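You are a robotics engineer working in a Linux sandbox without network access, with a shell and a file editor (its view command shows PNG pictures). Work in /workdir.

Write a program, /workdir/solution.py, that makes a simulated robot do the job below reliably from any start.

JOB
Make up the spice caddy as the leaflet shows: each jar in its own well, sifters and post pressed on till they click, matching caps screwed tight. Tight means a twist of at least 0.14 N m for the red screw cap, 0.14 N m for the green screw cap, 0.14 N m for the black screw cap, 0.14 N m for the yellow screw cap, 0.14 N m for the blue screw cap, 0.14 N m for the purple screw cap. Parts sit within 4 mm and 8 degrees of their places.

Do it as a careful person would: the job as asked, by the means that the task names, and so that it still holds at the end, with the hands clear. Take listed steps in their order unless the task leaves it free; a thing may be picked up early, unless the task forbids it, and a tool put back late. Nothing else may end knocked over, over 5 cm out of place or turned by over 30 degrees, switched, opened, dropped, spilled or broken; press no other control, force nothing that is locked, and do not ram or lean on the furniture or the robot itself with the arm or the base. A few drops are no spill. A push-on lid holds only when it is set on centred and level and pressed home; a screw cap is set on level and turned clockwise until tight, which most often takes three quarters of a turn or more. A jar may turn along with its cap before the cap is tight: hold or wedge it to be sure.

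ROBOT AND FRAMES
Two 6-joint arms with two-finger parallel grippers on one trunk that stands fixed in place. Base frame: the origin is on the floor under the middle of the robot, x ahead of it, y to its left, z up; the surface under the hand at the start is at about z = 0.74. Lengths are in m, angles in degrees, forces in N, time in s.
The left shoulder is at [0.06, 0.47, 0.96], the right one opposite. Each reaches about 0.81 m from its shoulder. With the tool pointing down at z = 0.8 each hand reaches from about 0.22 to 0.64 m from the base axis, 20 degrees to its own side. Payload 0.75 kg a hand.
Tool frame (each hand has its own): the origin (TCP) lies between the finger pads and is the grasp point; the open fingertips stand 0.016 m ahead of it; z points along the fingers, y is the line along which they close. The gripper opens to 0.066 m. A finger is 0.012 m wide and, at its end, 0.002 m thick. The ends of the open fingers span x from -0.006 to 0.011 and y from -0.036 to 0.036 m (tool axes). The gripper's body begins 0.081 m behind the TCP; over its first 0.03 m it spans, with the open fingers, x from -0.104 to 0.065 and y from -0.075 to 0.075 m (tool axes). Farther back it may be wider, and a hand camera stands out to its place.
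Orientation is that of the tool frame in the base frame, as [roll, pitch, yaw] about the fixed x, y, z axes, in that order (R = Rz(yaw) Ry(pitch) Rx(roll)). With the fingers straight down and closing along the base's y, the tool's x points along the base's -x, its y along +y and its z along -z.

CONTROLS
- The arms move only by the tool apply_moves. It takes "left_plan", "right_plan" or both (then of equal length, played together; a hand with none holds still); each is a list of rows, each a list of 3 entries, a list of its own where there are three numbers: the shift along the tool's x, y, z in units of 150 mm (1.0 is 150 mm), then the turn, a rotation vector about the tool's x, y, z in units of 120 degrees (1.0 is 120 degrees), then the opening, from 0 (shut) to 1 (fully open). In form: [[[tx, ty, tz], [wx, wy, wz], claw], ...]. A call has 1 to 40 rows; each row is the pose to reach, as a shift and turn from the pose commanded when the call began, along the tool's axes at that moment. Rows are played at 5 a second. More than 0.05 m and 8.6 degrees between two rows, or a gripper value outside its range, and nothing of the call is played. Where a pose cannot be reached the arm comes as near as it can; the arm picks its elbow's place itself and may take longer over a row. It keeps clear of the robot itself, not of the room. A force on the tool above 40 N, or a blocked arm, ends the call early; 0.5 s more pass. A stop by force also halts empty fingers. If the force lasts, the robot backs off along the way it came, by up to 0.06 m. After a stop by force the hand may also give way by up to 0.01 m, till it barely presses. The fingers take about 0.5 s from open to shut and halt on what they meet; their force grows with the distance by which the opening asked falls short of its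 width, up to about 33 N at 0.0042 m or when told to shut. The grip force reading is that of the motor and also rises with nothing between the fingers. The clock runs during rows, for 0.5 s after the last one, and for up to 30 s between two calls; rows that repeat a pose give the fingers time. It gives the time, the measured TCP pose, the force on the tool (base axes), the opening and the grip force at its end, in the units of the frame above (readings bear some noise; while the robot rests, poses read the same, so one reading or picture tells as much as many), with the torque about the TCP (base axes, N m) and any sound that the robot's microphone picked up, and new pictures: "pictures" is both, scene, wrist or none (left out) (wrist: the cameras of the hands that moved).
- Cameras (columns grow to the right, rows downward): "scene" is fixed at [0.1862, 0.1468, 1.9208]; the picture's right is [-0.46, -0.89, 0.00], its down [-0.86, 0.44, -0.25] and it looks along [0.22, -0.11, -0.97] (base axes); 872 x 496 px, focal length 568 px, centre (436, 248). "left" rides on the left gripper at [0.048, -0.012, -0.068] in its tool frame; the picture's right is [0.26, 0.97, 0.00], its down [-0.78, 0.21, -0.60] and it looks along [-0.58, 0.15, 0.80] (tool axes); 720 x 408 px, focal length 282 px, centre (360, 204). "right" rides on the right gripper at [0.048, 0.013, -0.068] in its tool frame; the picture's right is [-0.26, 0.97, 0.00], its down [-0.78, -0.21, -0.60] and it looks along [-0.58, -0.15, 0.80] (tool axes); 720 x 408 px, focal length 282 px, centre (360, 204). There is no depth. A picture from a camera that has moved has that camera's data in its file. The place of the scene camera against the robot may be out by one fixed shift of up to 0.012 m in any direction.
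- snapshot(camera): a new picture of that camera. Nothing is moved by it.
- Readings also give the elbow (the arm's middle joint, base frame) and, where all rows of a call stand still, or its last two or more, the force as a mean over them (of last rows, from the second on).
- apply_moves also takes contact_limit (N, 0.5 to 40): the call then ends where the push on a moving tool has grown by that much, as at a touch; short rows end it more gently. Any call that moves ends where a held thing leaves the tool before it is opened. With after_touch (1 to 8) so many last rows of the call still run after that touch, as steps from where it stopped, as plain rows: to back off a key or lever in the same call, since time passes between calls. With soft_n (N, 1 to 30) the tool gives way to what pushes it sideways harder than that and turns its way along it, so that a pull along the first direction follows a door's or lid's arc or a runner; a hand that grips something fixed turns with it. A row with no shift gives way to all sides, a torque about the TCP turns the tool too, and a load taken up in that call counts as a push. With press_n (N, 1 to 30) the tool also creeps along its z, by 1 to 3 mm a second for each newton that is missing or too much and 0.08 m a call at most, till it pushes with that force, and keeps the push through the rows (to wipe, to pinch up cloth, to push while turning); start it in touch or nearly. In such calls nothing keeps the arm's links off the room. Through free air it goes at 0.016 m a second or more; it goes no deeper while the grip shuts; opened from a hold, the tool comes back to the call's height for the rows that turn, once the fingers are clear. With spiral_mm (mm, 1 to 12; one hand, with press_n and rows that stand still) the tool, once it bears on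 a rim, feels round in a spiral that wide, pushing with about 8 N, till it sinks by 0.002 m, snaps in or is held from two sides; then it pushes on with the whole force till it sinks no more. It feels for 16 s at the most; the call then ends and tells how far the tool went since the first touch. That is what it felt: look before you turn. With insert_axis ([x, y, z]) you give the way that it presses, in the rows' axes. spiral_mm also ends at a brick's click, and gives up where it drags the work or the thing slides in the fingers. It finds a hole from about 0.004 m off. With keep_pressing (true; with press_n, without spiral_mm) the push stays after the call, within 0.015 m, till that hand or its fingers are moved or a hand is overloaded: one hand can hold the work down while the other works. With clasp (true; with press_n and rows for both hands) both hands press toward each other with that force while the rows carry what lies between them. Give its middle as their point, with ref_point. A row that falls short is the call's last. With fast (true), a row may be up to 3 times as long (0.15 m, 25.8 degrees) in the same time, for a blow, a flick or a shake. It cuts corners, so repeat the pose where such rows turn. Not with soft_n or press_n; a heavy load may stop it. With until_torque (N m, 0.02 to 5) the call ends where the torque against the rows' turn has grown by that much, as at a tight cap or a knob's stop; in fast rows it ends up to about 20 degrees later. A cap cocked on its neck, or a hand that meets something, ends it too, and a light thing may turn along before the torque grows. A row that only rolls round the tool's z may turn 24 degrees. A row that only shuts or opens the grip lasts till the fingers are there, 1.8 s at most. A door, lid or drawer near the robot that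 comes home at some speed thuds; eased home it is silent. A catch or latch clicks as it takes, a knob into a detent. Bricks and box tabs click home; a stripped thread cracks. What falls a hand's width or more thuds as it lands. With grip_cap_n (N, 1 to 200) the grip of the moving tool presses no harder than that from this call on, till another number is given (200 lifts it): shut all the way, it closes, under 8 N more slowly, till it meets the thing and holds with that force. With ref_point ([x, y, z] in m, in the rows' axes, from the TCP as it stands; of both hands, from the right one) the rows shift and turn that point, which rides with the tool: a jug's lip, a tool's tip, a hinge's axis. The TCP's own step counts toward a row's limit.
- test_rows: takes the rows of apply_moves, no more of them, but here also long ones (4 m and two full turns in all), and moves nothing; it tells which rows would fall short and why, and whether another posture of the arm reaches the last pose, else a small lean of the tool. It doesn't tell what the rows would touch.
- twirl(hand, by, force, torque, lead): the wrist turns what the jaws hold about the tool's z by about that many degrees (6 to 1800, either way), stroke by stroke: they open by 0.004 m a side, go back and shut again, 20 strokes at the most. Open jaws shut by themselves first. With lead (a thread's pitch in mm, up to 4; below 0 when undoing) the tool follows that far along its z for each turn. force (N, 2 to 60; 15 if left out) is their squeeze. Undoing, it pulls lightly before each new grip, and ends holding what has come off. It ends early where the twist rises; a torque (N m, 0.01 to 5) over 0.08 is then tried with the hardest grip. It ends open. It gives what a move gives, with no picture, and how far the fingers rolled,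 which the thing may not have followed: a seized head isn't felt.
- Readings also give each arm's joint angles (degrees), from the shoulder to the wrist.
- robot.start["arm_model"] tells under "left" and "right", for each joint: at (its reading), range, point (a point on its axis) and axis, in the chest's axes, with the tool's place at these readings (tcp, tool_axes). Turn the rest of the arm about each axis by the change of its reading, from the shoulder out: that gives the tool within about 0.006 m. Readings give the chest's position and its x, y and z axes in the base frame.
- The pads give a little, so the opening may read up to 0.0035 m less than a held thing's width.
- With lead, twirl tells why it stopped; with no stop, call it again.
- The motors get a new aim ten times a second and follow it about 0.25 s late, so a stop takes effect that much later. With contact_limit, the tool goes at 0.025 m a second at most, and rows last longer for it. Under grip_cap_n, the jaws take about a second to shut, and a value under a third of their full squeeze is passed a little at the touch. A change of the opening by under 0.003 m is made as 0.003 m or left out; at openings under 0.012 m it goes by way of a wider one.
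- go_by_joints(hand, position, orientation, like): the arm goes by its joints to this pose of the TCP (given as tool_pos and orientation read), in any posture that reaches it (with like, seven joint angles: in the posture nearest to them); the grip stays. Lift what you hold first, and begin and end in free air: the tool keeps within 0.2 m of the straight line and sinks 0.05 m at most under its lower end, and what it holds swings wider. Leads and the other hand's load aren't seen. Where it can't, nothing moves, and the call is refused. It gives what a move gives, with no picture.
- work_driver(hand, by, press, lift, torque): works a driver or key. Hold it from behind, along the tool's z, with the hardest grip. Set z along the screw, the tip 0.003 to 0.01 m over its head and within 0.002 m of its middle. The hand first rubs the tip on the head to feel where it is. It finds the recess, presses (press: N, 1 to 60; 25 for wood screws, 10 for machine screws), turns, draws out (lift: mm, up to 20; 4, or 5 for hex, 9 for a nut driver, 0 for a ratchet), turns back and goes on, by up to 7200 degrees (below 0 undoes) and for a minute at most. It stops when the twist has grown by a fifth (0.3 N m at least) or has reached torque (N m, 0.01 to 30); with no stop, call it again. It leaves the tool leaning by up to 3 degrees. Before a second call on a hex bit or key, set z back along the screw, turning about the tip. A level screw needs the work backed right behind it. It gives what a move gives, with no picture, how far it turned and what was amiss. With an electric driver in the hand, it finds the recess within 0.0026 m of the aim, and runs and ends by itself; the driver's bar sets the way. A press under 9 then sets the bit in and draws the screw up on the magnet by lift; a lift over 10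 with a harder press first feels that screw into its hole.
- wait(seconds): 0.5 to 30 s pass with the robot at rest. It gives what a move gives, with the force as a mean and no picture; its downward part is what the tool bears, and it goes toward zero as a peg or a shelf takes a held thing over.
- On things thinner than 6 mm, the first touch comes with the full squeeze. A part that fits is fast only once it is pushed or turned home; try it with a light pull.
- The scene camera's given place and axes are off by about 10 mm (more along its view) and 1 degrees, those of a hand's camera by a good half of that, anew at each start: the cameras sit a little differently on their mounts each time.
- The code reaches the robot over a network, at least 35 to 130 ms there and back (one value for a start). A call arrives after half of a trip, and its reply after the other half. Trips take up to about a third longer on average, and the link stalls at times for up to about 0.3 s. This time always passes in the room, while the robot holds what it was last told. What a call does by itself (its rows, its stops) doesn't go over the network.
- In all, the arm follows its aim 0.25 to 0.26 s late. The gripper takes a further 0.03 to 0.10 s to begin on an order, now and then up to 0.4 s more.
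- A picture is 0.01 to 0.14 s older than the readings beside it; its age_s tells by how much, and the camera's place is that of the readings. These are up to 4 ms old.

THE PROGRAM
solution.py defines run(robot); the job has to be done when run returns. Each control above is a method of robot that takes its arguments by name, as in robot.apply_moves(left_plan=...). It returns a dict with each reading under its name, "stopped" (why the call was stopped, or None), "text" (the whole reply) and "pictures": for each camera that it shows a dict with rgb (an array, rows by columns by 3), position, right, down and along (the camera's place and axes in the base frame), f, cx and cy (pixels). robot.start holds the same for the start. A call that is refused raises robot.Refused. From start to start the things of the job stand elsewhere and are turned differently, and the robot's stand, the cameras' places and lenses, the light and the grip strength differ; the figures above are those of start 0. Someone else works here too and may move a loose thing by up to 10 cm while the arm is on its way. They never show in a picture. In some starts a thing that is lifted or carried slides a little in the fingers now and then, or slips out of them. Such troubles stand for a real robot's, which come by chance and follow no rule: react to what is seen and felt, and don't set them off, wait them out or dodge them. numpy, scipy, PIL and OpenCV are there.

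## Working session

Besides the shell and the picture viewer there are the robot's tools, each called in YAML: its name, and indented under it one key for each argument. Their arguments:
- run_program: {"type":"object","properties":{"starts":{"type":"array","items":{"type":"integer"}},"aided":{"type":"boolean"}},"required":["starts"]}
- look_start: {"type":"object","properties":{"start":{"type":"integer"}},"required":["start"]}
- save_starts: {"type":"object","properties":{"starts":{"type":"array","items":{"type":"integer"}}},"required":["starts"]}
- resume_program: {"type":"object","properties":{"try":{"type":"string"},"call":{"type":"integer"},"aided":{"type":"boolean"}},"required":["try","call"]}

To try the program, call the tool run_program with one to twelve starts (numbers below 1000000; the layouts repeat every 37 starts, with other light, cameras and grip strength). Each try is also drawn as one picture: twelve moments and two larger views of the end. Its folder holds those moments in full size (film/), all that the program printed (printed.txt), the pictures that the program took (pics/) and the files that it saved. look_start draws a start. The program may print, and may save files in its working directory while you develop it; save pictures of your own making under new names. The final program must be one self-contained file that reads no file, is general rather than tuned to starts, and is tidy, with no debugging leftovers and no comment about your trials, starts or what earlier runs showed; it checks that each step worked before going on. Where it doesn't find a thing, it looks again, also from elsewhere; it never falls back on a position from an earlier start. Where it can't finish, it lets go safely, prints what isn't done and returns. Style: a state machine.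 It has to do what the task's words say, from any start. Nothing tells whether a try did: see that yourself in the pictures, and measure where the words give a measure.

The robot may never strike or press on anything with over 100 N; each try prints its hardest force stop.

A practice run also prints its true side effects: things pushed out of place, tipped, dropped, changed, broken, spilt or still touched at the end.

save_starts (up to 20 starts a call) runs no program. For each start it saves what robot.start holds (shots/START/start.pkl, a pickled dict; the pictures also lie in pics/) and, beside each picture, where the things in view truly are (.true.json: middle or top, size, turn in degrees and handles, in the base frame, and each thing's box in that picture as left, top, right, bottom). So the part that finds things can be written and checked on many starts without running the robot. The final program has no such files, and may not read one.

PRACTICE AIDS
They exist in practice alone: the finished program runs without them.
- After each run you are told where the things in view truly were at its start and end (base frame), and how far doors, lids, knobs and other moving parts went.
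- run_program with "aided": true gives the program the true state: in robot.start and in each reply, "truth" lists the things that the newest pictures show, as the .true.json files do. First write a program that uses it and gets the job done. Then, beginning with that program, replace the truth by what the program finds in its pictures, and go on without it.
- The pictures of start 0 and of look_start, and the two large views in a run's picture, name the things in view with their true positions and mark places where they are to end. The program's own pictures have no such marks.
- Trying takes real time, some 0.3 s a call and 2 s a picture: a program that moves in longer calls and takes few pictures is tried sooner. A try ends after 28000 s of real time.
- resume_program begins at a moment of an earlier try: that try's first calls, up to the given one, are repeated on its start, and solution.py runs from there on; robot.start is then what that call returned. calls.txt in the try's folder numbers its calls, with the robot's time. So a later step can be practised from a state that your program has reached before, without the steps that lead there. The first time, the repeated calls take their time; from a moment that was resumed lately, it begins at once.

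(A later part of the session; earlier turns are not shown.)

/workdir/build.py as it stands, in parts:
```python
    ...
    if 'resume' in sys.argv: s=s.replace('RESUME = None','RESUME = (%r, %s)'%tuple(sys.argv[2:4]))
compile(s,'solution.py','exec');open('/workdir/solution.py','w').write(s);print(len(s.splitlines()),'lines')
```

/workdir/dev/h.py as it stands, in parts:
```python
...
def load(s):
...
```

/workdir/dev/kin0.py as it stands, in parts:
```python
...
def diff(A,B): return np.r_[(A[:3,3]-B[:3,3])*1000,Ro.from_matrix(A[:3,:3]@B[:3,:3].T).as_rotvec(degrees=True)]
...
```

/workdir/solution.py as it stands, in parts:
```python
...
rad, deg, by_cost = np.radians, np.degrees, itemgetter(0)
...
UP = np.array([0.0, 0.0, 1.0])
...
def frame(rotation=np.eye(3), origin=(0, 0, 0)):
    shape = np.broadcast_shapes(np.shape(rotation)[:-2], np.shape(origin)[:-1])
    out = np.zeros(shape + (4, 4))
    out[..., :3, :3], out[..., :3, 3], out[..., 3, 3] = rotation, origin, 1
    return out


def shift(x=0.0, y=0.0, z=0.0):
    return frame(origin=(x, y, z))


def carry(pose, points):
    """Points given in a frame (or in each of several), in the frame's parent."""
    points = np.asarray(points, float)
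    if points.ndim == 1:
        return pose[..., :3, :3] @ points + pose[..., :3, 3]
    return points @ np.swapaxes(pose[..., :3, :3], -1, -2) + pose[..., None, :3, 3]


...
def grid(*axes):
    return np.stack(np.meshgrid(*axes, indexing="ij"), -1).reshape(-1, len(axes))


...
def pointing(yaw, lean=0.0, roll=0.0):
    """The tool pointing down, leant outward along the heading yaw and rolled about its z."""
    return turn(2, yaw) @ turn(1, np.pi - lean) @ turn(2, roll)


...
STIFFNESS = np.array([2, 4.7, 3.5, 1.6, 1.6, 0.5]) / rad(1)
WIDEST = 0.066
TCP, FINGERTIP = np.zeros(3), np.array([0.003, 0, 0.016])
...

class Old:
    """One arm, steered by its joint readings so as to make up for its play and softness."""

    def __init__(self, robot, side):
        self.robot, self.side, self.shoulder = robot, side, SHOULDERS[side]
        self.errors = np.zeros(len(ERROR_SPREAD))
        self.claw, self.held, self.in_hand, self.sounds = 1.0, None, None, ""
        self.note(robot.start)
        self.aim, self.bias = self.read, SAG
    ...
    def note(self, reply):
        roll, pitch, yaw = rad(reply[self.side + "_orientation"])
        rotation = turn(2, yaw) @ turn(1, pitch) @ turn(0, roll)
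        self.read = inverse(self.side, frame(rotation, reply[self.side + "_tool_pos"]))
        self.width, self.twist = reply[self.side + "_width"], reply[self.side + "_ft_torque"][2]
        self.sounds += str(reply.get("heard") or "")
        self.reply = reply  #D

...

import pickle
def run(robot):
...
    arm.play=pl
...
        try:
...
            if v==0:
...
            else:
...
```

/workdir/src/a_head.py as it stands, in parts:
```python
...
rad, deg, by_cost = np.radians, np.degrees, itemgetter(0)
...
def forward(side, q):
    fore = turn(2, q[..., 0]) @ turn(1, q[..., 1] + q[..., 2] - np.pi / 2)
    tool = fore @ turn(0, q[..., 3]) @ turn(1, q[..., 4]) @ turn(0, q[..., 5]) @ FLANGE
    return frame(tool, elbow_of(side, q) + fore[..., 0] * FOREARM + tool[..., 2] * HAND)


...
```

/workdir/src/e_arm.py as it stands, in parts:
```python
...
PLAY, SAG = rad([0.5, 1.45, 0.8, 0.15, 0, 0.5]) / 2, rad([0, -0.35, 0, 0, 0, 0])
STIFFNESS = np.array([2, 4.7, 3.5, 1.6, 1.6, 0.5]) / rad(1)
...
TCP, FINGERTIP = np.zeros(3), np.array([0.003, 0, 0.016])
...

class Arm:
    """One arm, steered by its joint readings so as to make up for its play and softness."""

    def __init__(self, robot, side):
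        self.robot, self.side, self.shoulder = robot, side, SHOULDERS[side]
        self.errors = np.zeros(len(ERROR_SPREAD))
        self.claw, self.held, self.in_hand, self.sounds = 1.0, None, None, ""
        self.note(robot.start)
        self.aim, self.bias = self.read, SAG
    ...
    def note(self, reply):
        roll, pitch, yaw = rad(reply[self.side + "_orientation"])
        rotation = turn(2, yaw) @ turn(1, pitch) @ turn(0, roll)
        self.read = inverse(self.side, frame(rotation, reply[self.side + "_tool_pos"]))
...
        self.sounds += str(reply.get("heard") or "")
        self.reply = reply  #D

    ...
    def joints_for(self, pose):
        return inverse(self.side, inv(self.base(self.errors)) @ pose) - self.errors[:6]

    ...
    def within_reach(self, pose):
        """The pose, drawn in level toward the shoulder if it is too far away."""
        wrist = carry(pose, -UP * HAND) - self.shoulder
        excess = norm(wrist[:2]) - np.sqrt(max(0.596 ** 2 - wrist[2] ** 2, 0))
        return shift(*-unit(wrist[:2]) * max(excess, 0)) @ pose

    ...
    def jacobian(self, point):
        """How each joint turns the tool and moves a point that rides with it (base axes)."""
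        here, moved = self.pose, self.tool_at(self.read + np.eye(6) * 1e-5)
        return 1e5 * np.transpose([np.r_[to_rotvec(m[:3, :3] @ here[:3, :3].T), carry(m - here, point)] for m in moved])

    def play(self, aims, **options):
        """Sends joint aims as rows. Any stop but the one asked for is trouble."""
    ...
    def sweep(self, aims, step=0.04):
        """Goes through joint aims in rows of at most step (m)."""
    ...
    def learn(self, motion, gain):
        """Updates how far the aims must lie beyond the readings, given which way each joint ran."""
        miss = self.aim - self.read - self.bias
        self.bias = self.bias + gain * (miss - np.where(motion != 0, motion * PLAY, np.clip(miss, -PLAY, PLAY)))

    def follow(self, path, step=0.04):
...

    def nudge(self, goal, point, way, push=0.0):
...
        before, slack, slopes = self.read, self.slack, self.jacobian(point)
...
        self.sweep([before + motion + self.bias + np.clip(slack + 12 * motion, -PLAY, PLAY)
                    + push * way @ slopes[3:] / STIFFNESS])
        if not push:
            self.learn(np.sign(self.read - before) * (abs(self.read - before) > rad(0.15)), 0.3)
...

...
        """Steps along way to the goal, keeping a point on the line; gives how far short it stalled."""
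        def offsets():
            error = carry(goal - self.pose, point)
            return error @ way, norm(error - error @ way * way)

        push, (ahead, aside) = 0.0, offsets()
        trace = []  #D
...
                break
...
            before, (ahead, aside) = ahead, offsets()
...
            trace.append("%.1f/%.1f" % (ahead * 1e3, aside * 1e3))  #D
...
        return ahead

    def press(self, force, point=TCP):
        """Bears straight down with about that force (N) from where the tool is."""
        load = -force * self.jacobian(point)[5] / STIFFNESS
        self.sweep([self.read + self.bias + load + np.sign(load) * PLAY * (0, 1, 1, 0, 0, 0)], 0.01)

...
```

```bash
cd /workdir; cp src/e_arm.py dev/e_arm_old.py; python3 - <<'E'
from dev.ed import *
cut('e','    def nudge(','    def press(','''    def nudge(self, goal, point, way, push=0.0):
        """One small step, made with as few of the big joints as will do; gives how far it is meant to go."""
        before, slack, slopes = self.read, self.slack, self.jacobian(point)
        wanted, best = self.joints_for(goal) - before, (np.inf,)
        weighted = np.r_[slopes[:3] / rad(0.8), (np.eye(3) - 0.75 * np.outer(way, way)) @ slopes[3:] / 0.0003]
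        for big in grid((0, 1), (0, 1), (0, 1)):
            motion = np.linalg.lstsq(weighted * np.r_[big, 1, 1, 1], weighted @ wanted, rcond=1e-4)[0]
            unrest = big @ np.where((motion * slack)[:3] < 0, REVERSAL, 0.3)
            best = min(best, (norm(weighted @ (motion - wanted)) ** 2 + unrest, motion), key=by_cost)
        motion = best[1]
        self.sweep([before + motion + self.bias + np.clip(slack + 12 * motion, -PLAY, PLAY)
                    + push * way @ slopes[3:] / STIFFNESS])
        if not push:
            self.learn(np.sign(self.read - before) * (abs(self.read - before) > rad(0.15)), 0.3)
        return way @ slopes[3:] @ motion

    def creep(self, goal, way, point=TCP, tolerance=0.0015, longest=0.02, depth=0.001):
        """Steps along way to the goal, keeping a point on the line; gives how far short it stalled."""
        def offsets():
            error = carry(goal - self.pose, point)
            return error @ way, norm(error - error @ way * way)

        push, (ahead, aside) = 0.0, offsets()
        trace = []  #D
        for count in range(16):
            in_line = aside < tolerance * max(1, count / 8)
            if (ahead < depth and in_line) or push > 6:
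                break
            step = min(max(ahead * 0.6, 0.003), ahead, longest) if in_line else min((ahead - 0.001) / 2, longest)
            step = max(step, 0.0016) if in_line else max(step, min(0, ahead + 0.002))
            meant = self.nudge(shift(*way * (step - ahead)) @ goal, point, way, push)
            before, (ahead, aside) = ahead, offsets()
            stuck = meant > 0.0007 and before - ahead < meant / 4
            push = (push + (4 if self.force @ way < -7 else 1.5)) * stuck
            trace.append("%.1f/%.1f" % (ahead * 1e3, aside * 1e3))  #D
        D("  creep", *trace, self.force.round())  #D
        return ahead

''')
sub('e','''        self.width, self.twist = reply[self.side + "_width"], reply[self.side + "_ft_torque"][2]
''','''        self.force, self.twist = np.array(reply[self.side + "_contact_force"]), reply[self.side + "_ft_torque"][2]
        self.width = reply[self.side + "_width"]
''')
sub('e','WIDEST = 0.066','WIDEST, REVERSAL = 0.066, 1.5')
E
python3 - <<'E'
import glob
src=''.join(open(f).read() for f in sorted(glob.glob('/workdir/src/[a-c]_*.py')))
old=open('/workdir/dev/e_arm_old.py').read().replace('class Arm:','class Old:');new=open('/workdir/src/e_arm.py').read()
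open('/workdir/solution.py','w').write(src+old+new+'''
import pickle
def run(robot):
    global D,REVERSAL
    log=[];tr=[];D=lambda *a:tr.append(a)
    arm=Arm(robot,'left');rng=np.random.default_rng(int(arm.read[0]*1e4)%1000);rec=[];play=arm.play
    def pl(aims,**k):
        a=arm.aim;r=play(aims,**k);rec.append((a,arm.aim,arm.read,arm.bias,arm.force,len(aims)));return r
    arm.play=pl
    for trial in range(30):
        v=trial%3;REVERSAL=(0,1.5,4)[v]
        r=(.565,.5,.55,.42,.56)[trial//3%5];a=rad(rng.uniform(-55,-30));foot=UP*(.07 if trial//3%2 else .02)
        goal=frame(pointing(a,0,rng.uniform(-2,2)),arm.shoulder*(1,1,0)+(r*np.cos(a),r*np.sin(a),.915))
        try:
            arm.follow([arm.joints_for(arm.within_reach(shift(*rng.uniform(-.06,.06,2),.06)@goal))])
            arm.follow([arm.joints_for(arm.within_reach(shift(z=.017)@goal))]);arm.play([arm.aim]);tr.clear()
            if v==0:
                arm.nudge=lambda *a:Old.nudge(arm,*a);Old.creep(arm,goal,-UP,foot,.0011);Old.creep(arm,shift(z=-.008)@goal,-UP,foot,.0015,.004);del arm.nudge
            else:
                arm.creep(goal,-UP,foot,.0011,depth=.002);arm.creep(shift(z=-.008)@goal,-UP,foot,.0015,.004,depth=.002)
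            log.append((v,r,foot[2],[t[1:-1] for t in tr]))
        except Trouble as e: print(e)
    pickle.dump((log,rec),open('exp.pkl','wb'))
''')
E
```

```text
(no output)
```

run_program:
  starts: [45,48,54,6,38,39]
  aided: true

```text
start 45: the program ran to its end; ended at 301 s after 303 calls; force stops 0; side effects: none; picture: runs/017_start45/film.png
truly, at the start (base frame, m): spice caddy middle [0.505, 0.092, 0.769], turned -90.0 degrees; square paprika jar middle [0.484, 0.625, 0.762], turned -108.0 degrees; square thyme jar middle [0.556, 0.274, 0.792], turned -22.0 degrees; square pepper jar middle [0.482, 0.264, 0.792], turned -176.0 degrees; square mustard jar middle [0.491, 0.483, 0.802], turned -84.0 degrees; square salt jar middle [0.395, 0.263, 0.792], turned -146.0 degrees; square onion jar middle [0.494, 0.379, 0.802], turned 152.0 degrees; sifter middle [0.464, -0.318, 0.756], turned 82.0 degrees; red screw cap middle [0.584, -0.191, 0.763], turned -28.0 degrees; sifter middle [0.363, -0.148, 0.756], turned 122.0 degrees; green screw cap middle [0.461, -0.133, 0.763], turned 109.0 degrees; sifter middle [0.319, -0.031, 0.746], turned -103.0 degrees; black screw cap middle [0.373, -0.355, 0.763], turned 0.0 degrees; sifter middle [0.549, -0.076, 0.746], turned -7.0 degrees; yellow screw cap middle [0.525, -0.316, 0.763], turned -86.0 degrees; sifter middle [0.35, -0.269, 0.756], turned -136.0 degrees
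truly, at the end (base frame, m): spice caddy middle [0.505, 0.092, 0.769], turned -90.0 degrees; square paprika jar middle [0.484, 0.625, 0.762], turned -108.0 degrees; square thyme jar middle [0.556, 0.274, 0.792], turned -22.0 degrees; square pepper jar middle [0.482, 0.264, 0.792], turned -176.0 degrees; square mustard jar middle [0.491, 0.483, 0.802], turned -84.0 degrees; square salt jar middle [0.395, 0.263, 0.792], turned -146.0 degrees; square onion jar middle [0.494, 0.379, 0.802], turned 152.0 degrees; sifter middle [0.464, -0.318, 0.756], turned 82.0 degrees; red screw cap middle [0.584, -0.191, 0.763], turned -28.0 degrees; sifter middle [0.363, -0.148, 0.756], turned 122.0 degrees; green screw cap middle [0.461, -0.133, 0.763], turned 109.0 degrees; sifter middle [0.319, -0.031, 0.746], turned -103.0 degrees; black screw cap middle [0.373, -0.355, 0.763], turned 0.0 degrees; sifter middle [0.549, -0.076, 0.746], turned -7.0 degrees; yellow screw cap middle [0.525, -0.316, 0.763], turned -86.0 degrees; sifter middle [0.35, -0.269, 0.756], turned -136.0 degrees
the arm fell short

start 48: the program ran to its end; ended at 333 s after 325 calls; force stops 0; side effects: none; picture: runs/017_start48/film.png
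truly, at the start (base frame, m): spice caddy middle [0.501, 0.099, 0.769], turned -86.0 degrees; square paprika jar middle [0.413, 0.525, 0.802], turned -131.0 degrees; square thyme jar middle [0.522, 0.419, 0.802], turned -107.0 degrees; square pepper jar middle [0.323, 0.147, 0.792], turned 126.0 degrees; square mustard jar middle [0.501, 0.484, 0.802], turned -80.0 degrees; square salt jar middle [0.464, 0.269, 0.792], turned 89.0 degrees; square onion jar middle [0.343, 0.276, 0.796], turned -34.0 degrees; sifter middle [0.304, -0.215, 0.756], turned -83.0 degrees; red screw cap middle [0.619, -0.216, 0.763], turned -70.0 degrees; sifter middle [0.403, -0.171, 0.756], turned -31.0 degrees; green screw cap middle [0.614, -0.092, 0.753], turned 122.0 degrees; sifter middle [0.307, -0.281, 0.756], turned -64.0 degrees; black screw cap middle [0.572, -0.351, 0.763], turned 2.0 degrees; sifter middle [0.323, -0.091, 0.746], turned -42.0 degrees; yellow screw cap middle [0.496, -0.319, 0.763], turned -90.0 degrees; sifter middle [0.398, -0.449, 0.746], turned -85.0 degrees
truly, at the end (base frame, m): spice caddy middle [0.501, 0.099, 0.769], turned -86.0 degrees; square paprika jar middle [0.413, 0.525, 0.802], turned -131.0 degrees; square thyme jar middle [0.522, 0.419, 0.802], turned -107.0 degrees; square pepper jar middle [0.323, 0.147, 0.792], turned 126.0 degrees; square mustard jar middle [0.501, 0.484, 0.802], turned -80.0 degrees; square salt jar middle [0.464, 0.269, 0.792], turned 89.0 degrees; square onion jar middle [0.343, 0.276, 0.796], turned -34.0 degrees; sifter middle [0.304, -0.215, 0.756], turned -83.0 degrees; red screw cap middle [0.619, -0.216, 0.763], turned -70.0 degrees; sifter middle [0.403, -0.171, 0.756], turned -31.0 degrees; green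 screw cap middle [0.614, -0.092, 0.753], turned 122.0 degrees; sifter middle [0.307, -0.281, 0.756], turned -64.0 degrees; black screw cap middle [0.572, -0.351, 0.763], turned 2.0 degrees; sifter middle [0.323, -0.091, 0.746], turned -42.0 degrees; yellow screw cap middle [0.496, -0.319, 0.763], turned -90.0 degrees; sifter middle [0.398, -0.449, 0.746], turned -85.0 degrees

start 54: the program ran to its end; ended at 304 s after 300 calls; force stops 0; side effects: none; picture: runs/017_start54/film.png
truly, at the start (base frame, m): spice caddy middle [0.58, 0.038, 0.769], turned -78.0 degrees; square paprika jar middle [0.641, 0.294, 0.802], turned -169.0 degrees; square thyme jar middle [0.57, 0.23, 0.792], turned -8.0 degrees; square pepper jar middle [0.359, 0.166, 0.792], turned -36.0 degrees; square mustard jar middle [0.54, 0.437, 0.802], turned -81.0 degrees; square salt jar middle [0.622, 0.479, 0.802], turned 13.0 degrees; square onion jar middle [0.393, 0.492, 0.802], turned -88.0 degrees; sifter middle [0.356, -0.193, 0.756], turned 77.0 degrees; red screw cap middle [0.701, -0.301, 0.753], turned 63.0 degrees; sifter middle [0.367, -0.06, 0.746], turned -86.0 degrees; green screw cap middle [0.688, -0.43, 0.753], turned 156.0 degrees; sifter middle [0.606, -0.482, 0.746], turned -170.0 degrees; black screw cap middle [0.466, -0.359, 0.763], turned 102.0 degrees; sifter middle [0.537, -0.235, 0.756], turned 12.0 degrees; yellow screw cap middle [0.546, -0.369, 0.763], turned -90.0 degrees; sifter middle [0.362, -0.31, 0.756], turned -5.0 degrees
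truly, at the end (base frame, m): spice caddy middle [0.58, 0.038, 0.769], turned -78.0 degrees; square paprika jar middle [0.641, 0.294, 0.802], turned -169.0 degrees; square thyme jar middle [0.57, 0.23, 0.792], turned -8.0 degrees; square pepper jar middle [0.359, 0.166, 0.792], turned -36.0 degrees; square mustard jar middle [0.54, 0.437, 0.802], turned -81.0 degrees; square salt jar middle [0.622, 0.479, 0.802], turned 13.0 degrees; square onion jar middle [0.393, 0.492, 0.802], turned -88.0 degrees; sifter middle [0.356, -0.193, 0.756], turned 77.0 degrees; red screw cap middle [0.701, -0.301, 0.753], turned 63.0 degrees; sifter middle [0.367, -0.06, 0.746], turned -86.0 degrees; green screw cap middle [0.688, -0.43, 0.753], turned 156.0 degrees; sifter middle [0.606, -0.482, 0.746], turned -170.0 degrees; black screw cap middle [0.466, -0.359, 0.763], turned 102.0 degrees; sifter middle [0.537, -0.235, 0.756], turned 12.0 degrees; yellow screw cap middle [0.546, -0.369, 0.763], turned -90.0 degrees; sifter middle [0.362, -0.31, 0.756], turned -5.0 degrees

start 6: the program ran to its end; ended at 313 s after 300 calls; force stops 0; side effects: none; picture: runs/017_start6/film.png
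truly, at the start (base frame, m): spice caddy middle [0.519, 0.075, 0.769], turned -85.0 degrees; square paprika jar middle [0.489, 0.395, 0.802], turned -40.0 degrees; square thyme jar middle [0.351, 0.225, 0.792], turned -147.0 degrees; square pepper jar middle [0.483, 0.27, 0.792], turned -156.0 degrees; square mustard jar middle [0.519, 0.5, 0.802], turned -95.0 degrees; square salt jar middle [0.433, 0.618, 0.792], turned -156.0 degrees; square onion jar middle [0.611, 0.508, 0.802], turned 107.0 degrees; sifter middle [0.542, -0.1, 0.746], turned -47.0 degrees; red screw cap middle [0.663, -0.268, 0.753], turned 31.0 degrees; sifter middle [0.369, -0.085, 0.746], turned 116.0 degrees; green screw cap middle [0.416, -0.213, 0.763], turned -26.0 degrees; sifter middle [0.316, -0.245, 0.756], turned -122.0 degrees; black screw cap middle [0.551, -0.401, 0.753], turned -17.0 degrees; sifter middle [0.559, -0.187, 0.756], turned -179.0 degrees; yellow screw cap middle [0.496, -0.319, 0.763], turned -90.0 degrees; sifter middle [0.315, -0.003, 0.746], turned -1.0 degrees
truly, at the end (base frame, m): spice caddy middle [0.519, 0.075, 0.769], turned -85.0 degrees; square paprika jar middle [0.489, 0.395, 0.802], turned -40.0 degrees; square thyme jar middle [0.351, 0.225, 0.792], turned -147.0 degrees; square pepper jar middle [0.483, 0.27, 0.792], turned -156.0 degrees; square mustard jar middle [0.519, 0.5, 0.802], turned -95.0 degrees; square salt jar middle [0.433, 0.618, 0.792], turned -156.0 degrees; square onion jar middle [0.611, 0.508, 0.802], turned 107.0 degrees; sifter middle [0.542, -0.1, 0.746], turned -47.0 degrees; red screw cap middle [0.663, -0.268, 0.753], turned 31.0 degrees; sifter middle [0.369, -0.085, 0.746], turned 116.0 degrees; green screw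 cap middle [0.416, -0.213, 0.763], turned -26.0 degrees; sifter middle [0.316, -0.245, 0.756], turned -122.0 degrees; black screw cap middle [0.551, -0.401, 0.753], turned -17.0 degrees; sifter middle [0.559, -0.187, 0.756], turned -179.0 degrees; yellow screw cap middle [0.496, -0.319, 0.763], turned -90.0 degrees; sifter middle [0.315, -0.003, 0.746], turned -1.0 degrees

start 38: the program ran to its end; ended at 287 s after 295 calls; force stops 0; side effects: none; picture: runs/017_start38/film.png
truly, at the start (base frame, m): spice caddy middle [0.534, 0.07, 0.769], turned -85.0 degrees; square paprika jar middle [0.703, 0.449, 0.762], turned 24.0 degrees; square thyme jar middle [0.457, 0.517, 0.802], turned 174.0 degrees; square pepper jar middle [0.368, 0.186, 0.762], turned 70.0 degrees; square mustard jar middle [0.515, 0.462, 0.802], turned -72.0 degrees; square salt jar middle [0.597, 0.257, 0.762], turned -43.0 degrees; square onion jar middle [0.341, 0.338, 0.802], turned -144.0 degrees; sifter middle [0.331, -0.114, 0.746], turned -101.0 degrees; red screw cap middle [0.655, -0.389, 0.753], turned 20.0 degrees; sifter middle [0.567, -0.117, 0.746], turned -116.0 degrees; green screw cap middle [0.315, -0.292, 0.763], turned -16.0 degrees; sifter middle [0.301, -0.387, 0.756], turned 175.0 degrees; black screw cap middle [0.653, -0.317, 0.753], turned 171.0 degrees; sifter middle [0.351, -0.502, 0.746], turned 45.0 degrees; yellow screw cap middle [0.496, -0.369, 0.763], turned -90.0 degrees; sifter middle [0.492, -0.211, 0.756], turned -67.0 degrees
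truly, at the end (base frame, m): spice caddy middle [0.534, 0.07, 0.769], turned -85.0 degrees; square paprika jar middle [0.703, 0.449, 0.762], turned 24.0 degrees; square thyme jar middle [0.457, 0.517, 0.802], turned 174.0 degrees; square pepper jar middle [0.368, 0.186, 0.762], turned 70.0 degrees; square mustard jar middle [0.515, 0.462, 0.802], turned -72.0 degrees; square salt jar middle [0.597, 0.257, 0.762], turned -43.0 degrees; square onion jar middle [0.341, 0.338, 0.802], turned -144.0 degrees; sifter middle [0.331, -0.114, 0.746], turned -101.0 degrees; red screw cap middle [0.655, -0.389, 0.753], turned 20.0 degrees; sifter middle [0.567, -0.117, 0.746], turned -116.0 degrees; green screw cap middle [0.315, -0.292, 0.763], turned -16.0 degrees; sifter middle [0.301, -0.387, 0.756], turned 175.0 degrees; black screw cap middle [0.653, -0.317, 0.753], turned 171.0 degrees; sifter middle [0.351, -0.502, 0.746], turned 45.0 degrees; yellow screw cap middle [0.496, -0.369, 0.763], turned -90.0 degrees; sifter middle [0.492, -0.211, 0.756], turned -67.0 degrees

start 39: the program ran to its end; ended at 316 s after 315 calls; force stops 0; side effects: none; picture: runs/017_start39/film.png
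truly, at the start (base frame, m): spice caddy middle [0.531, 0.095, 0.769], turned -94.0 degrees; square paprika jar middle [0.699, 0.424, 0.762], turned -109.0 degrees; square thyme jar middle [0.461, 0.624, 0.762], turned -48.0 degrees; square pepper jar middle [0.377, 0.474, 0.802], turned -45.0 degrees; square mustard jar middle [0.518, 0.472, 0.802], turned -94.0 degrees; square salt jar middle [0.552, 0.246, 0.786], turned 161.0 degrees; square onion jar middle [0.329, 0.259, 0.792], turned -66.0 degrees; sifter middle [0.573, -0.242, 0.756], turned 159.0 degrees; red screw cap middle [0.393, -0.32, 0.763], turned 6.0 degrees; sifter middle [0.302, 0.162, 0.746], turned 94.0 degrees; green screw cap middle [0.357, -0.05, 0.753], turned 63.0 degrees; sifter middle [0.458, -0.409, 0.746], turned 17.0 degrees; black screw cap middle [0.654, -0.355, 0.753], turned 20.0 degrees; sifter middle [0.344, -0.22, 0.756], turned 88.0 degrees; yellow screw cap middle [0.496, -0.319, 0.763], turned -90.0 degrees; sifter middle [0.574, -0.412, 0.746], turned 151.0 degrees
truly, at the end (base frame, m): spice caddy middle [0.531, 0.095, 0.769], turned -94.0 degrees; square paprika jar middle [0.699, 0.424, 0.762], turned -109.0 degrees; square thyme jar middle [0.461, 0.624, 0.762], turned -48.0 degrees; square pepper jar middle [0.377, 0.474, 0.802], turned -45.0 degrees; square mustard jar middle [0.518, 0.472, 0.802], turned -94.0 degrees; square salt jar middle [0.552, 0.246, 0.786], turned 161.0 degrees; square onion jar middle [0.329, 0.259, 0.792], turned -66.0 degrees; sifter middle [0.573, -0.242, 0.756], turned 159.0 degrees; red screw cap middle [0.393, -0.32, 0.763], turned 6.0 degrees; sifter middle [0.302, 0.162, 0.746], turned 94.0 degrees; green screw cap middle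 [0.357, -0.05, 0.753], turned 63.0 degrees; sifter middle [0.458, -0.409, 0.746], turned 17.0 degrees; black screw cap middle [0.654, -0.355, 0.753], turned 20.0 degrees; sifter middle [0.344, -0.22, 0.756], turned 88.0 degrees; yellow screw cap middle [0.496, -0.319, 0.763], turned -90.0 degrees; sifter middle [0.574, -0.412, 0.746], turned 151.0 degrees
```

```bash
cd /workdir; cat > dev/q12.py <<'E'
import pickle,glob,numpy as np,sys
np.set_printoptions(suppress=True,linewidth=200)
L=[x for f in glob.glob(f'runs/{sys.argv[1]}*/exp.pkl') for x in pickle.load(open(f,'rb'))[0]]
for v in range(3):
  for foot in (.02,.07):
    A=[[np.array([s.split('/') for s in t],float).reshape(-1,2) for t in x[3]] for x in L if x[0]==v and x[2]==foot]
    n1=[len(a[0]) for a in A];n2=[len(a[1]) for a in A];ent=[]
    for a in A:
        T=np.r_[a[0]+(8,0),a[1]];k=np.argmax(T[:,0]<5);ent.append(np.interp(5,T[[k,k-1],0],T[[k,k-1],1]) if k else 9)
    print(v,foot,len(A),'n %.1f max %d | %.1f'%(np.mean(n1),max(n1),np.mean(n2)),'entry aside',np.percentile(ent,[50,75,90,100]).round(1),'final ahead max',max(a[1][-1,0] for a in A if len(a[1])))
R=[x for f in glob.glob(f'runs/{sys.argv[1]}*/exp.pkl') for x in pickle.load(open(f,'rb'))[1]]
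da=np.degrees([x[1]-x[0] for x in R])[1:];rd=np.degrees([x[2] for x in R]);dr=np.diff(rd,axis=0)
for j in range(6):
    m=(abs(da[:,j])<.04)&(abs(da).max(1)<2);print(j,m.sum(),'still aim: read change',np.percentile(abs(dr[m,j]),[50,75,90,98]).round(2))
E
python3 dev/q12.py 017
```

```text
0 0.02 29 n 5.1 max 10 | 3.3 entry aside [0.7 1.  1.4 1.8] final ahead max 0.6
0 0.07 30 n 4.8 max 10 | 3.2 entry aside [0.7 1.1 1.7 2.1] final ahead max 0.7
1 0.02 30 n 3.7 max 6 | 2.7 entry aside [0.7 1.  1.2 1.5] final ahead max 1.9
1 0.07 30 n 4.5 max 11 | 2.9 entry aside [0.8 1.2 1.6 2.5] final ahead max 1.9
2 0.02 30 n 4.1 max 7 | 2.9 entry aside [0.7 1.  1.3 3. ] final ahead max 1.9
2 0.07 30 n 4.0 max 9 | 2.4 entry aside [0.8 1.2 1.5 2.4] final ahead max 1.9
0 1337 still aim: read change [0.02 0.03 0.05 0.09]
1 721 still aim: read change [0.06 0.13 0.21 0.35]
2 556 still aim: read change [0.11 0.25 0.42 0.67]
3 553 still aim: read change [0.04 0.09 0.19 0.38]
4 258 still aim: read change [0.15 0.23 0.39 0.65]
5 621 still aim: read change [0.03 0.1  0.16 0.32]
```

```bash
cd /workdir; python3 - <<'E'
exec(open('src/a_head.py').read())
import pickle,glob
np.set_printoptions(suppress=True,linewidth=200)
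R=pickle.load(open('runs/017_start45/exp.pkl','rb'))[1]
for i,x in enumerate(R):
    if abs(x[1]-x[2]).max()>rad(4):
        for y in R[max(0,i-2):i+2]: print(i,deg(y[1]).round(1),deg(y[2]).round(1),deg(y[3]).round(1),y[5])
        break
for f in sorted(glob.glob('runs/017*/exp.pkl')):
    R=pickle.load(open(f,'rb'))[1];B=deg([x[3] for x in R]);print(B.min(0).round(1),B.max(0).round(1),deg([x[1][2] for x in R]).min().round())
E
```

```text
65 [-38.1  34.2  67.8   0.3  78.7 -42.7] [-36.2  32.3  71.5   0.1  76.5 -44.8] [-1.7  1.1 -3.5  0.4  2.1  2.3] 1
65 [-38.1  34.5  67.8   0.1  78.6 -42.7] [-36.2  32.9  71.5  -0.2  76.5 -44.9] [-1.7  1.1 -3.5  0.3  2.1  2.3] 1
65 [-32.8  49.2  28.    0.4 102.7 -31.9] [-30.8  43.1  40.9  -0.1  96.1 -34.5] [-1.7  1.1 -3.5  0.3  2.1  2.3] 3
65 [-34.6  46.4  34.1   0.1  99.4 -95.8] [-34.1  47.5  31.9  -0.  101.1 -94.9] [ 0.  -0.4  0.   0.   0.   0. ] 8
[-0.8 -1.3 -0.5 -0.3 -1.1 -0.5] [0.2 0.1 1.5 0.6 0.4 0.2] 32.0
[-0.4 -1.5 -0.3 -0.1 -1.1 -0.6] [0.2 0.1 2.1 0.7 0.2 0.3] 31.0
[-1.7 -1.7 -3.5 -0.6 -1.6 -1. ] [0.1 1.1 2.4 0.4 2.1 2.6] 28.0
[-0.3 -1.4 -0.2 -0.1 -1.2 -0.4] [ 0.2 -0.1  1.8  0.6  0.1  0.3] 32.0
[-0.3 -1.5 -0.6 -0.2 -1.  -0.3] [ 0.2 -0.1  1.5  0.6  0.2  0.3] 31.0
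[-0.2 -1.1 -0.4 -0.2 -0.9 -0.4] [0.2 0.1 1.5 0.6 0.2 0.3] 32.0
```

```bash
cd /workdir; python3 - <<'E'
exec(open('src/a_head.py').read())
import pickle,glob
np.set_printoptions(suppress=True,linewidth=200);F=lambda q:forward('left',q)
R=pickle.load(open('runs/017_start45/exp.pkl','rb'))[1]
for i in range(20,58,2): y=R[i];print(i,deg(y[1]).round(1),deg(y[1]-y[2]).round(1),y[5])
for SAG in (rad([0,-.35,0,0,0,0]),rad([0,-.5,-.2,0,0,0]),rad([0,0,0,0,0,0]),rad([0,-.6,.5,0,-.3,0])):
  E=[]
  for f in sorted(glob.glob('runs/017*/exp.pkl')):
    R=pickle.load(open(f,'rb'))[1];big=[i for i,x in enumerate(R) if abs(x[1]-x[0]).max()>rad(8) and abs(R[i-1][1]-R[i-1][0]).max()<rad(5)][1:]
    for i,j in zip(big,big[1:]):
        a0,b0,a1,b1=R[i][0],R[i][3],R[j][0],R[j][3];T=F(a1-b1+SAG)
        E.append([norm((F(a1-b0+SAG)-T)[:3,3]),norm((F(a0-b0+SAG)@inv(F(a0))@F(a1)-T)[:3,3]),norm((F(a1)-T)[:3,3])])
  print(deg(SAG),len(E),'bias/aim/none',np.percentile(np.array(E)*1e3,[50,90,100],axis=0).T.round(1).tolist())
E
```

```text
20 [-61.8  45.2  32.4   0.1 100.2 -27.9] [-1.8 -1.9 -0.4 -0.2  0.3  2.6] 9
22 [-53.9  48.3  37.9  -0.   93.8 -18.7] [-1.6  0.5 -1.5 -0.2  1.1  2.8] 1
24 [-55.1  48.7  38.5  -0.1  91.9 -17.7] [-1.8  0.8 -2.  -0.2  1.4  3. ] 1
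26 [-55.   49.2  38.8  -0.6  91.9 -17.4] [-1.7  0.5 -1.6 -0.2  0.9  2.5] 1
28 [-54.9  49.7  38.8  -0.5  91.4 -17.9] [-1.6  0.8 -1.8 -0.   1.1  2.1] 1
30 [-54.9  49.9  38.8  -0.5  91.3 -17.4] [-1.6  0.8 -2.3 -0.   1.6  2.7] 1
32 [-38.9  28.4  62.9  -0.1  87.8  16.8] [-1.6  0.8 -3.6  0.3  2.1  3.1] 5
34 [-46.3  32.3  67.2   0.1  81.1   9.8] [-1.8  1.5 -2.7  0.5  1.5  1.7] 1
36 [-46.3  32.9  68.8   0.2  78.8   9.3] [-1.8  1.  -1.8 -0.   1.2  2. ] 1
38 [-46.3  31.6  69.9   0.4  77.5   9.7] [-1.8 -0.2 -2.5  0.1  1.7  2.4] 1
40 [-46.3  33.2  70.3   0.3  76.8   9.6] [-1.8  1.  -2.1  0.2  1.3  2.3] 1
42 [-47.6  32.1  66.7   0.   80.9 -40.5] [-1.8  1.3 -2.7  0.2  0.9  1.9] 2
44 [-47.6  33.4  66.7   0.1  80.5 -40.5] [-1.7  0.9 -2.3  0.2  1.2  2.4] 1
46 [-47.6  31.4  69.3   0.2  78.6 -39.9] [-1.7 -0.4 -1.5 -0.1  1.1  2.9] 1
48 [-47.6  31.9  69.9   0.   78.2 -39.9] [-1.7  0.1 -1.4 -0.   1.3  2.8] 1
50 [-47.6  31.9  70.4  -0.1  77.3 -39.7] [-1.6  0.2 -1.2 -0.2  0.8  3. ] 1
52 [-47.6  31.9  71.3   0.1  76.4 -40. ] [-1.7  0.2 -1.3  0.1  1.   2.6] 1
54 [-39.7  27.3  64.7  -0.   86.5 -44.8] [-1.4 -0.2 -3.4  0.2  1.7  2.2] 3
56 [-37.6  32.1  67.8   0.1  80.7 -42.1] [-1.5  1.9 -3.7  0.4  2.   2.8] 1
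[ 0.   -0.35  0.    0.    0.    0.  ] 166 bias/aim/none [[2.2, 4.1, 16.8], [2.0, 3.9, 19.4], [1.9, 3.9, 17.1]]
[ 0.  -0.5 -0.2  0.   0.   0. ] 166 bias/aim/none [[2.2, 4.1, 16.8], [2.0, 4.0, 19.3], [3.5, 5.0, 16.0]]
[0. 0. 0. 0. 0. 0.] 166 bias/aim/none [[2.2, 4.1, 16.8], [2.0, 3.9, 19.4], [3.2, 6.3, 18.5]]
[ 0.  -0.6  0.5  0.  -0.3  0. ] 166 bias/aim/none [[2.2, 4.1, 16.8], [2.1, 3.9, 19.7], [2.0, 3.9, 17.8]]
```

```bash
cd /workdir; ls; wc -l src/*.py dev/tail.py
```

```text
build.py
dev
pics
runs
shots
solution.py
src
start0
v
   159 src/a_head.py
   182 src/b_print.py
   388 src/c_fit.py
   211 src/d_find.py
   203 src/e_arm.py
   413 src/f_plan.py
   211 src/g_scout.py
   366 src/h_job.py
    95 dev/tail.py
  2228 total
```

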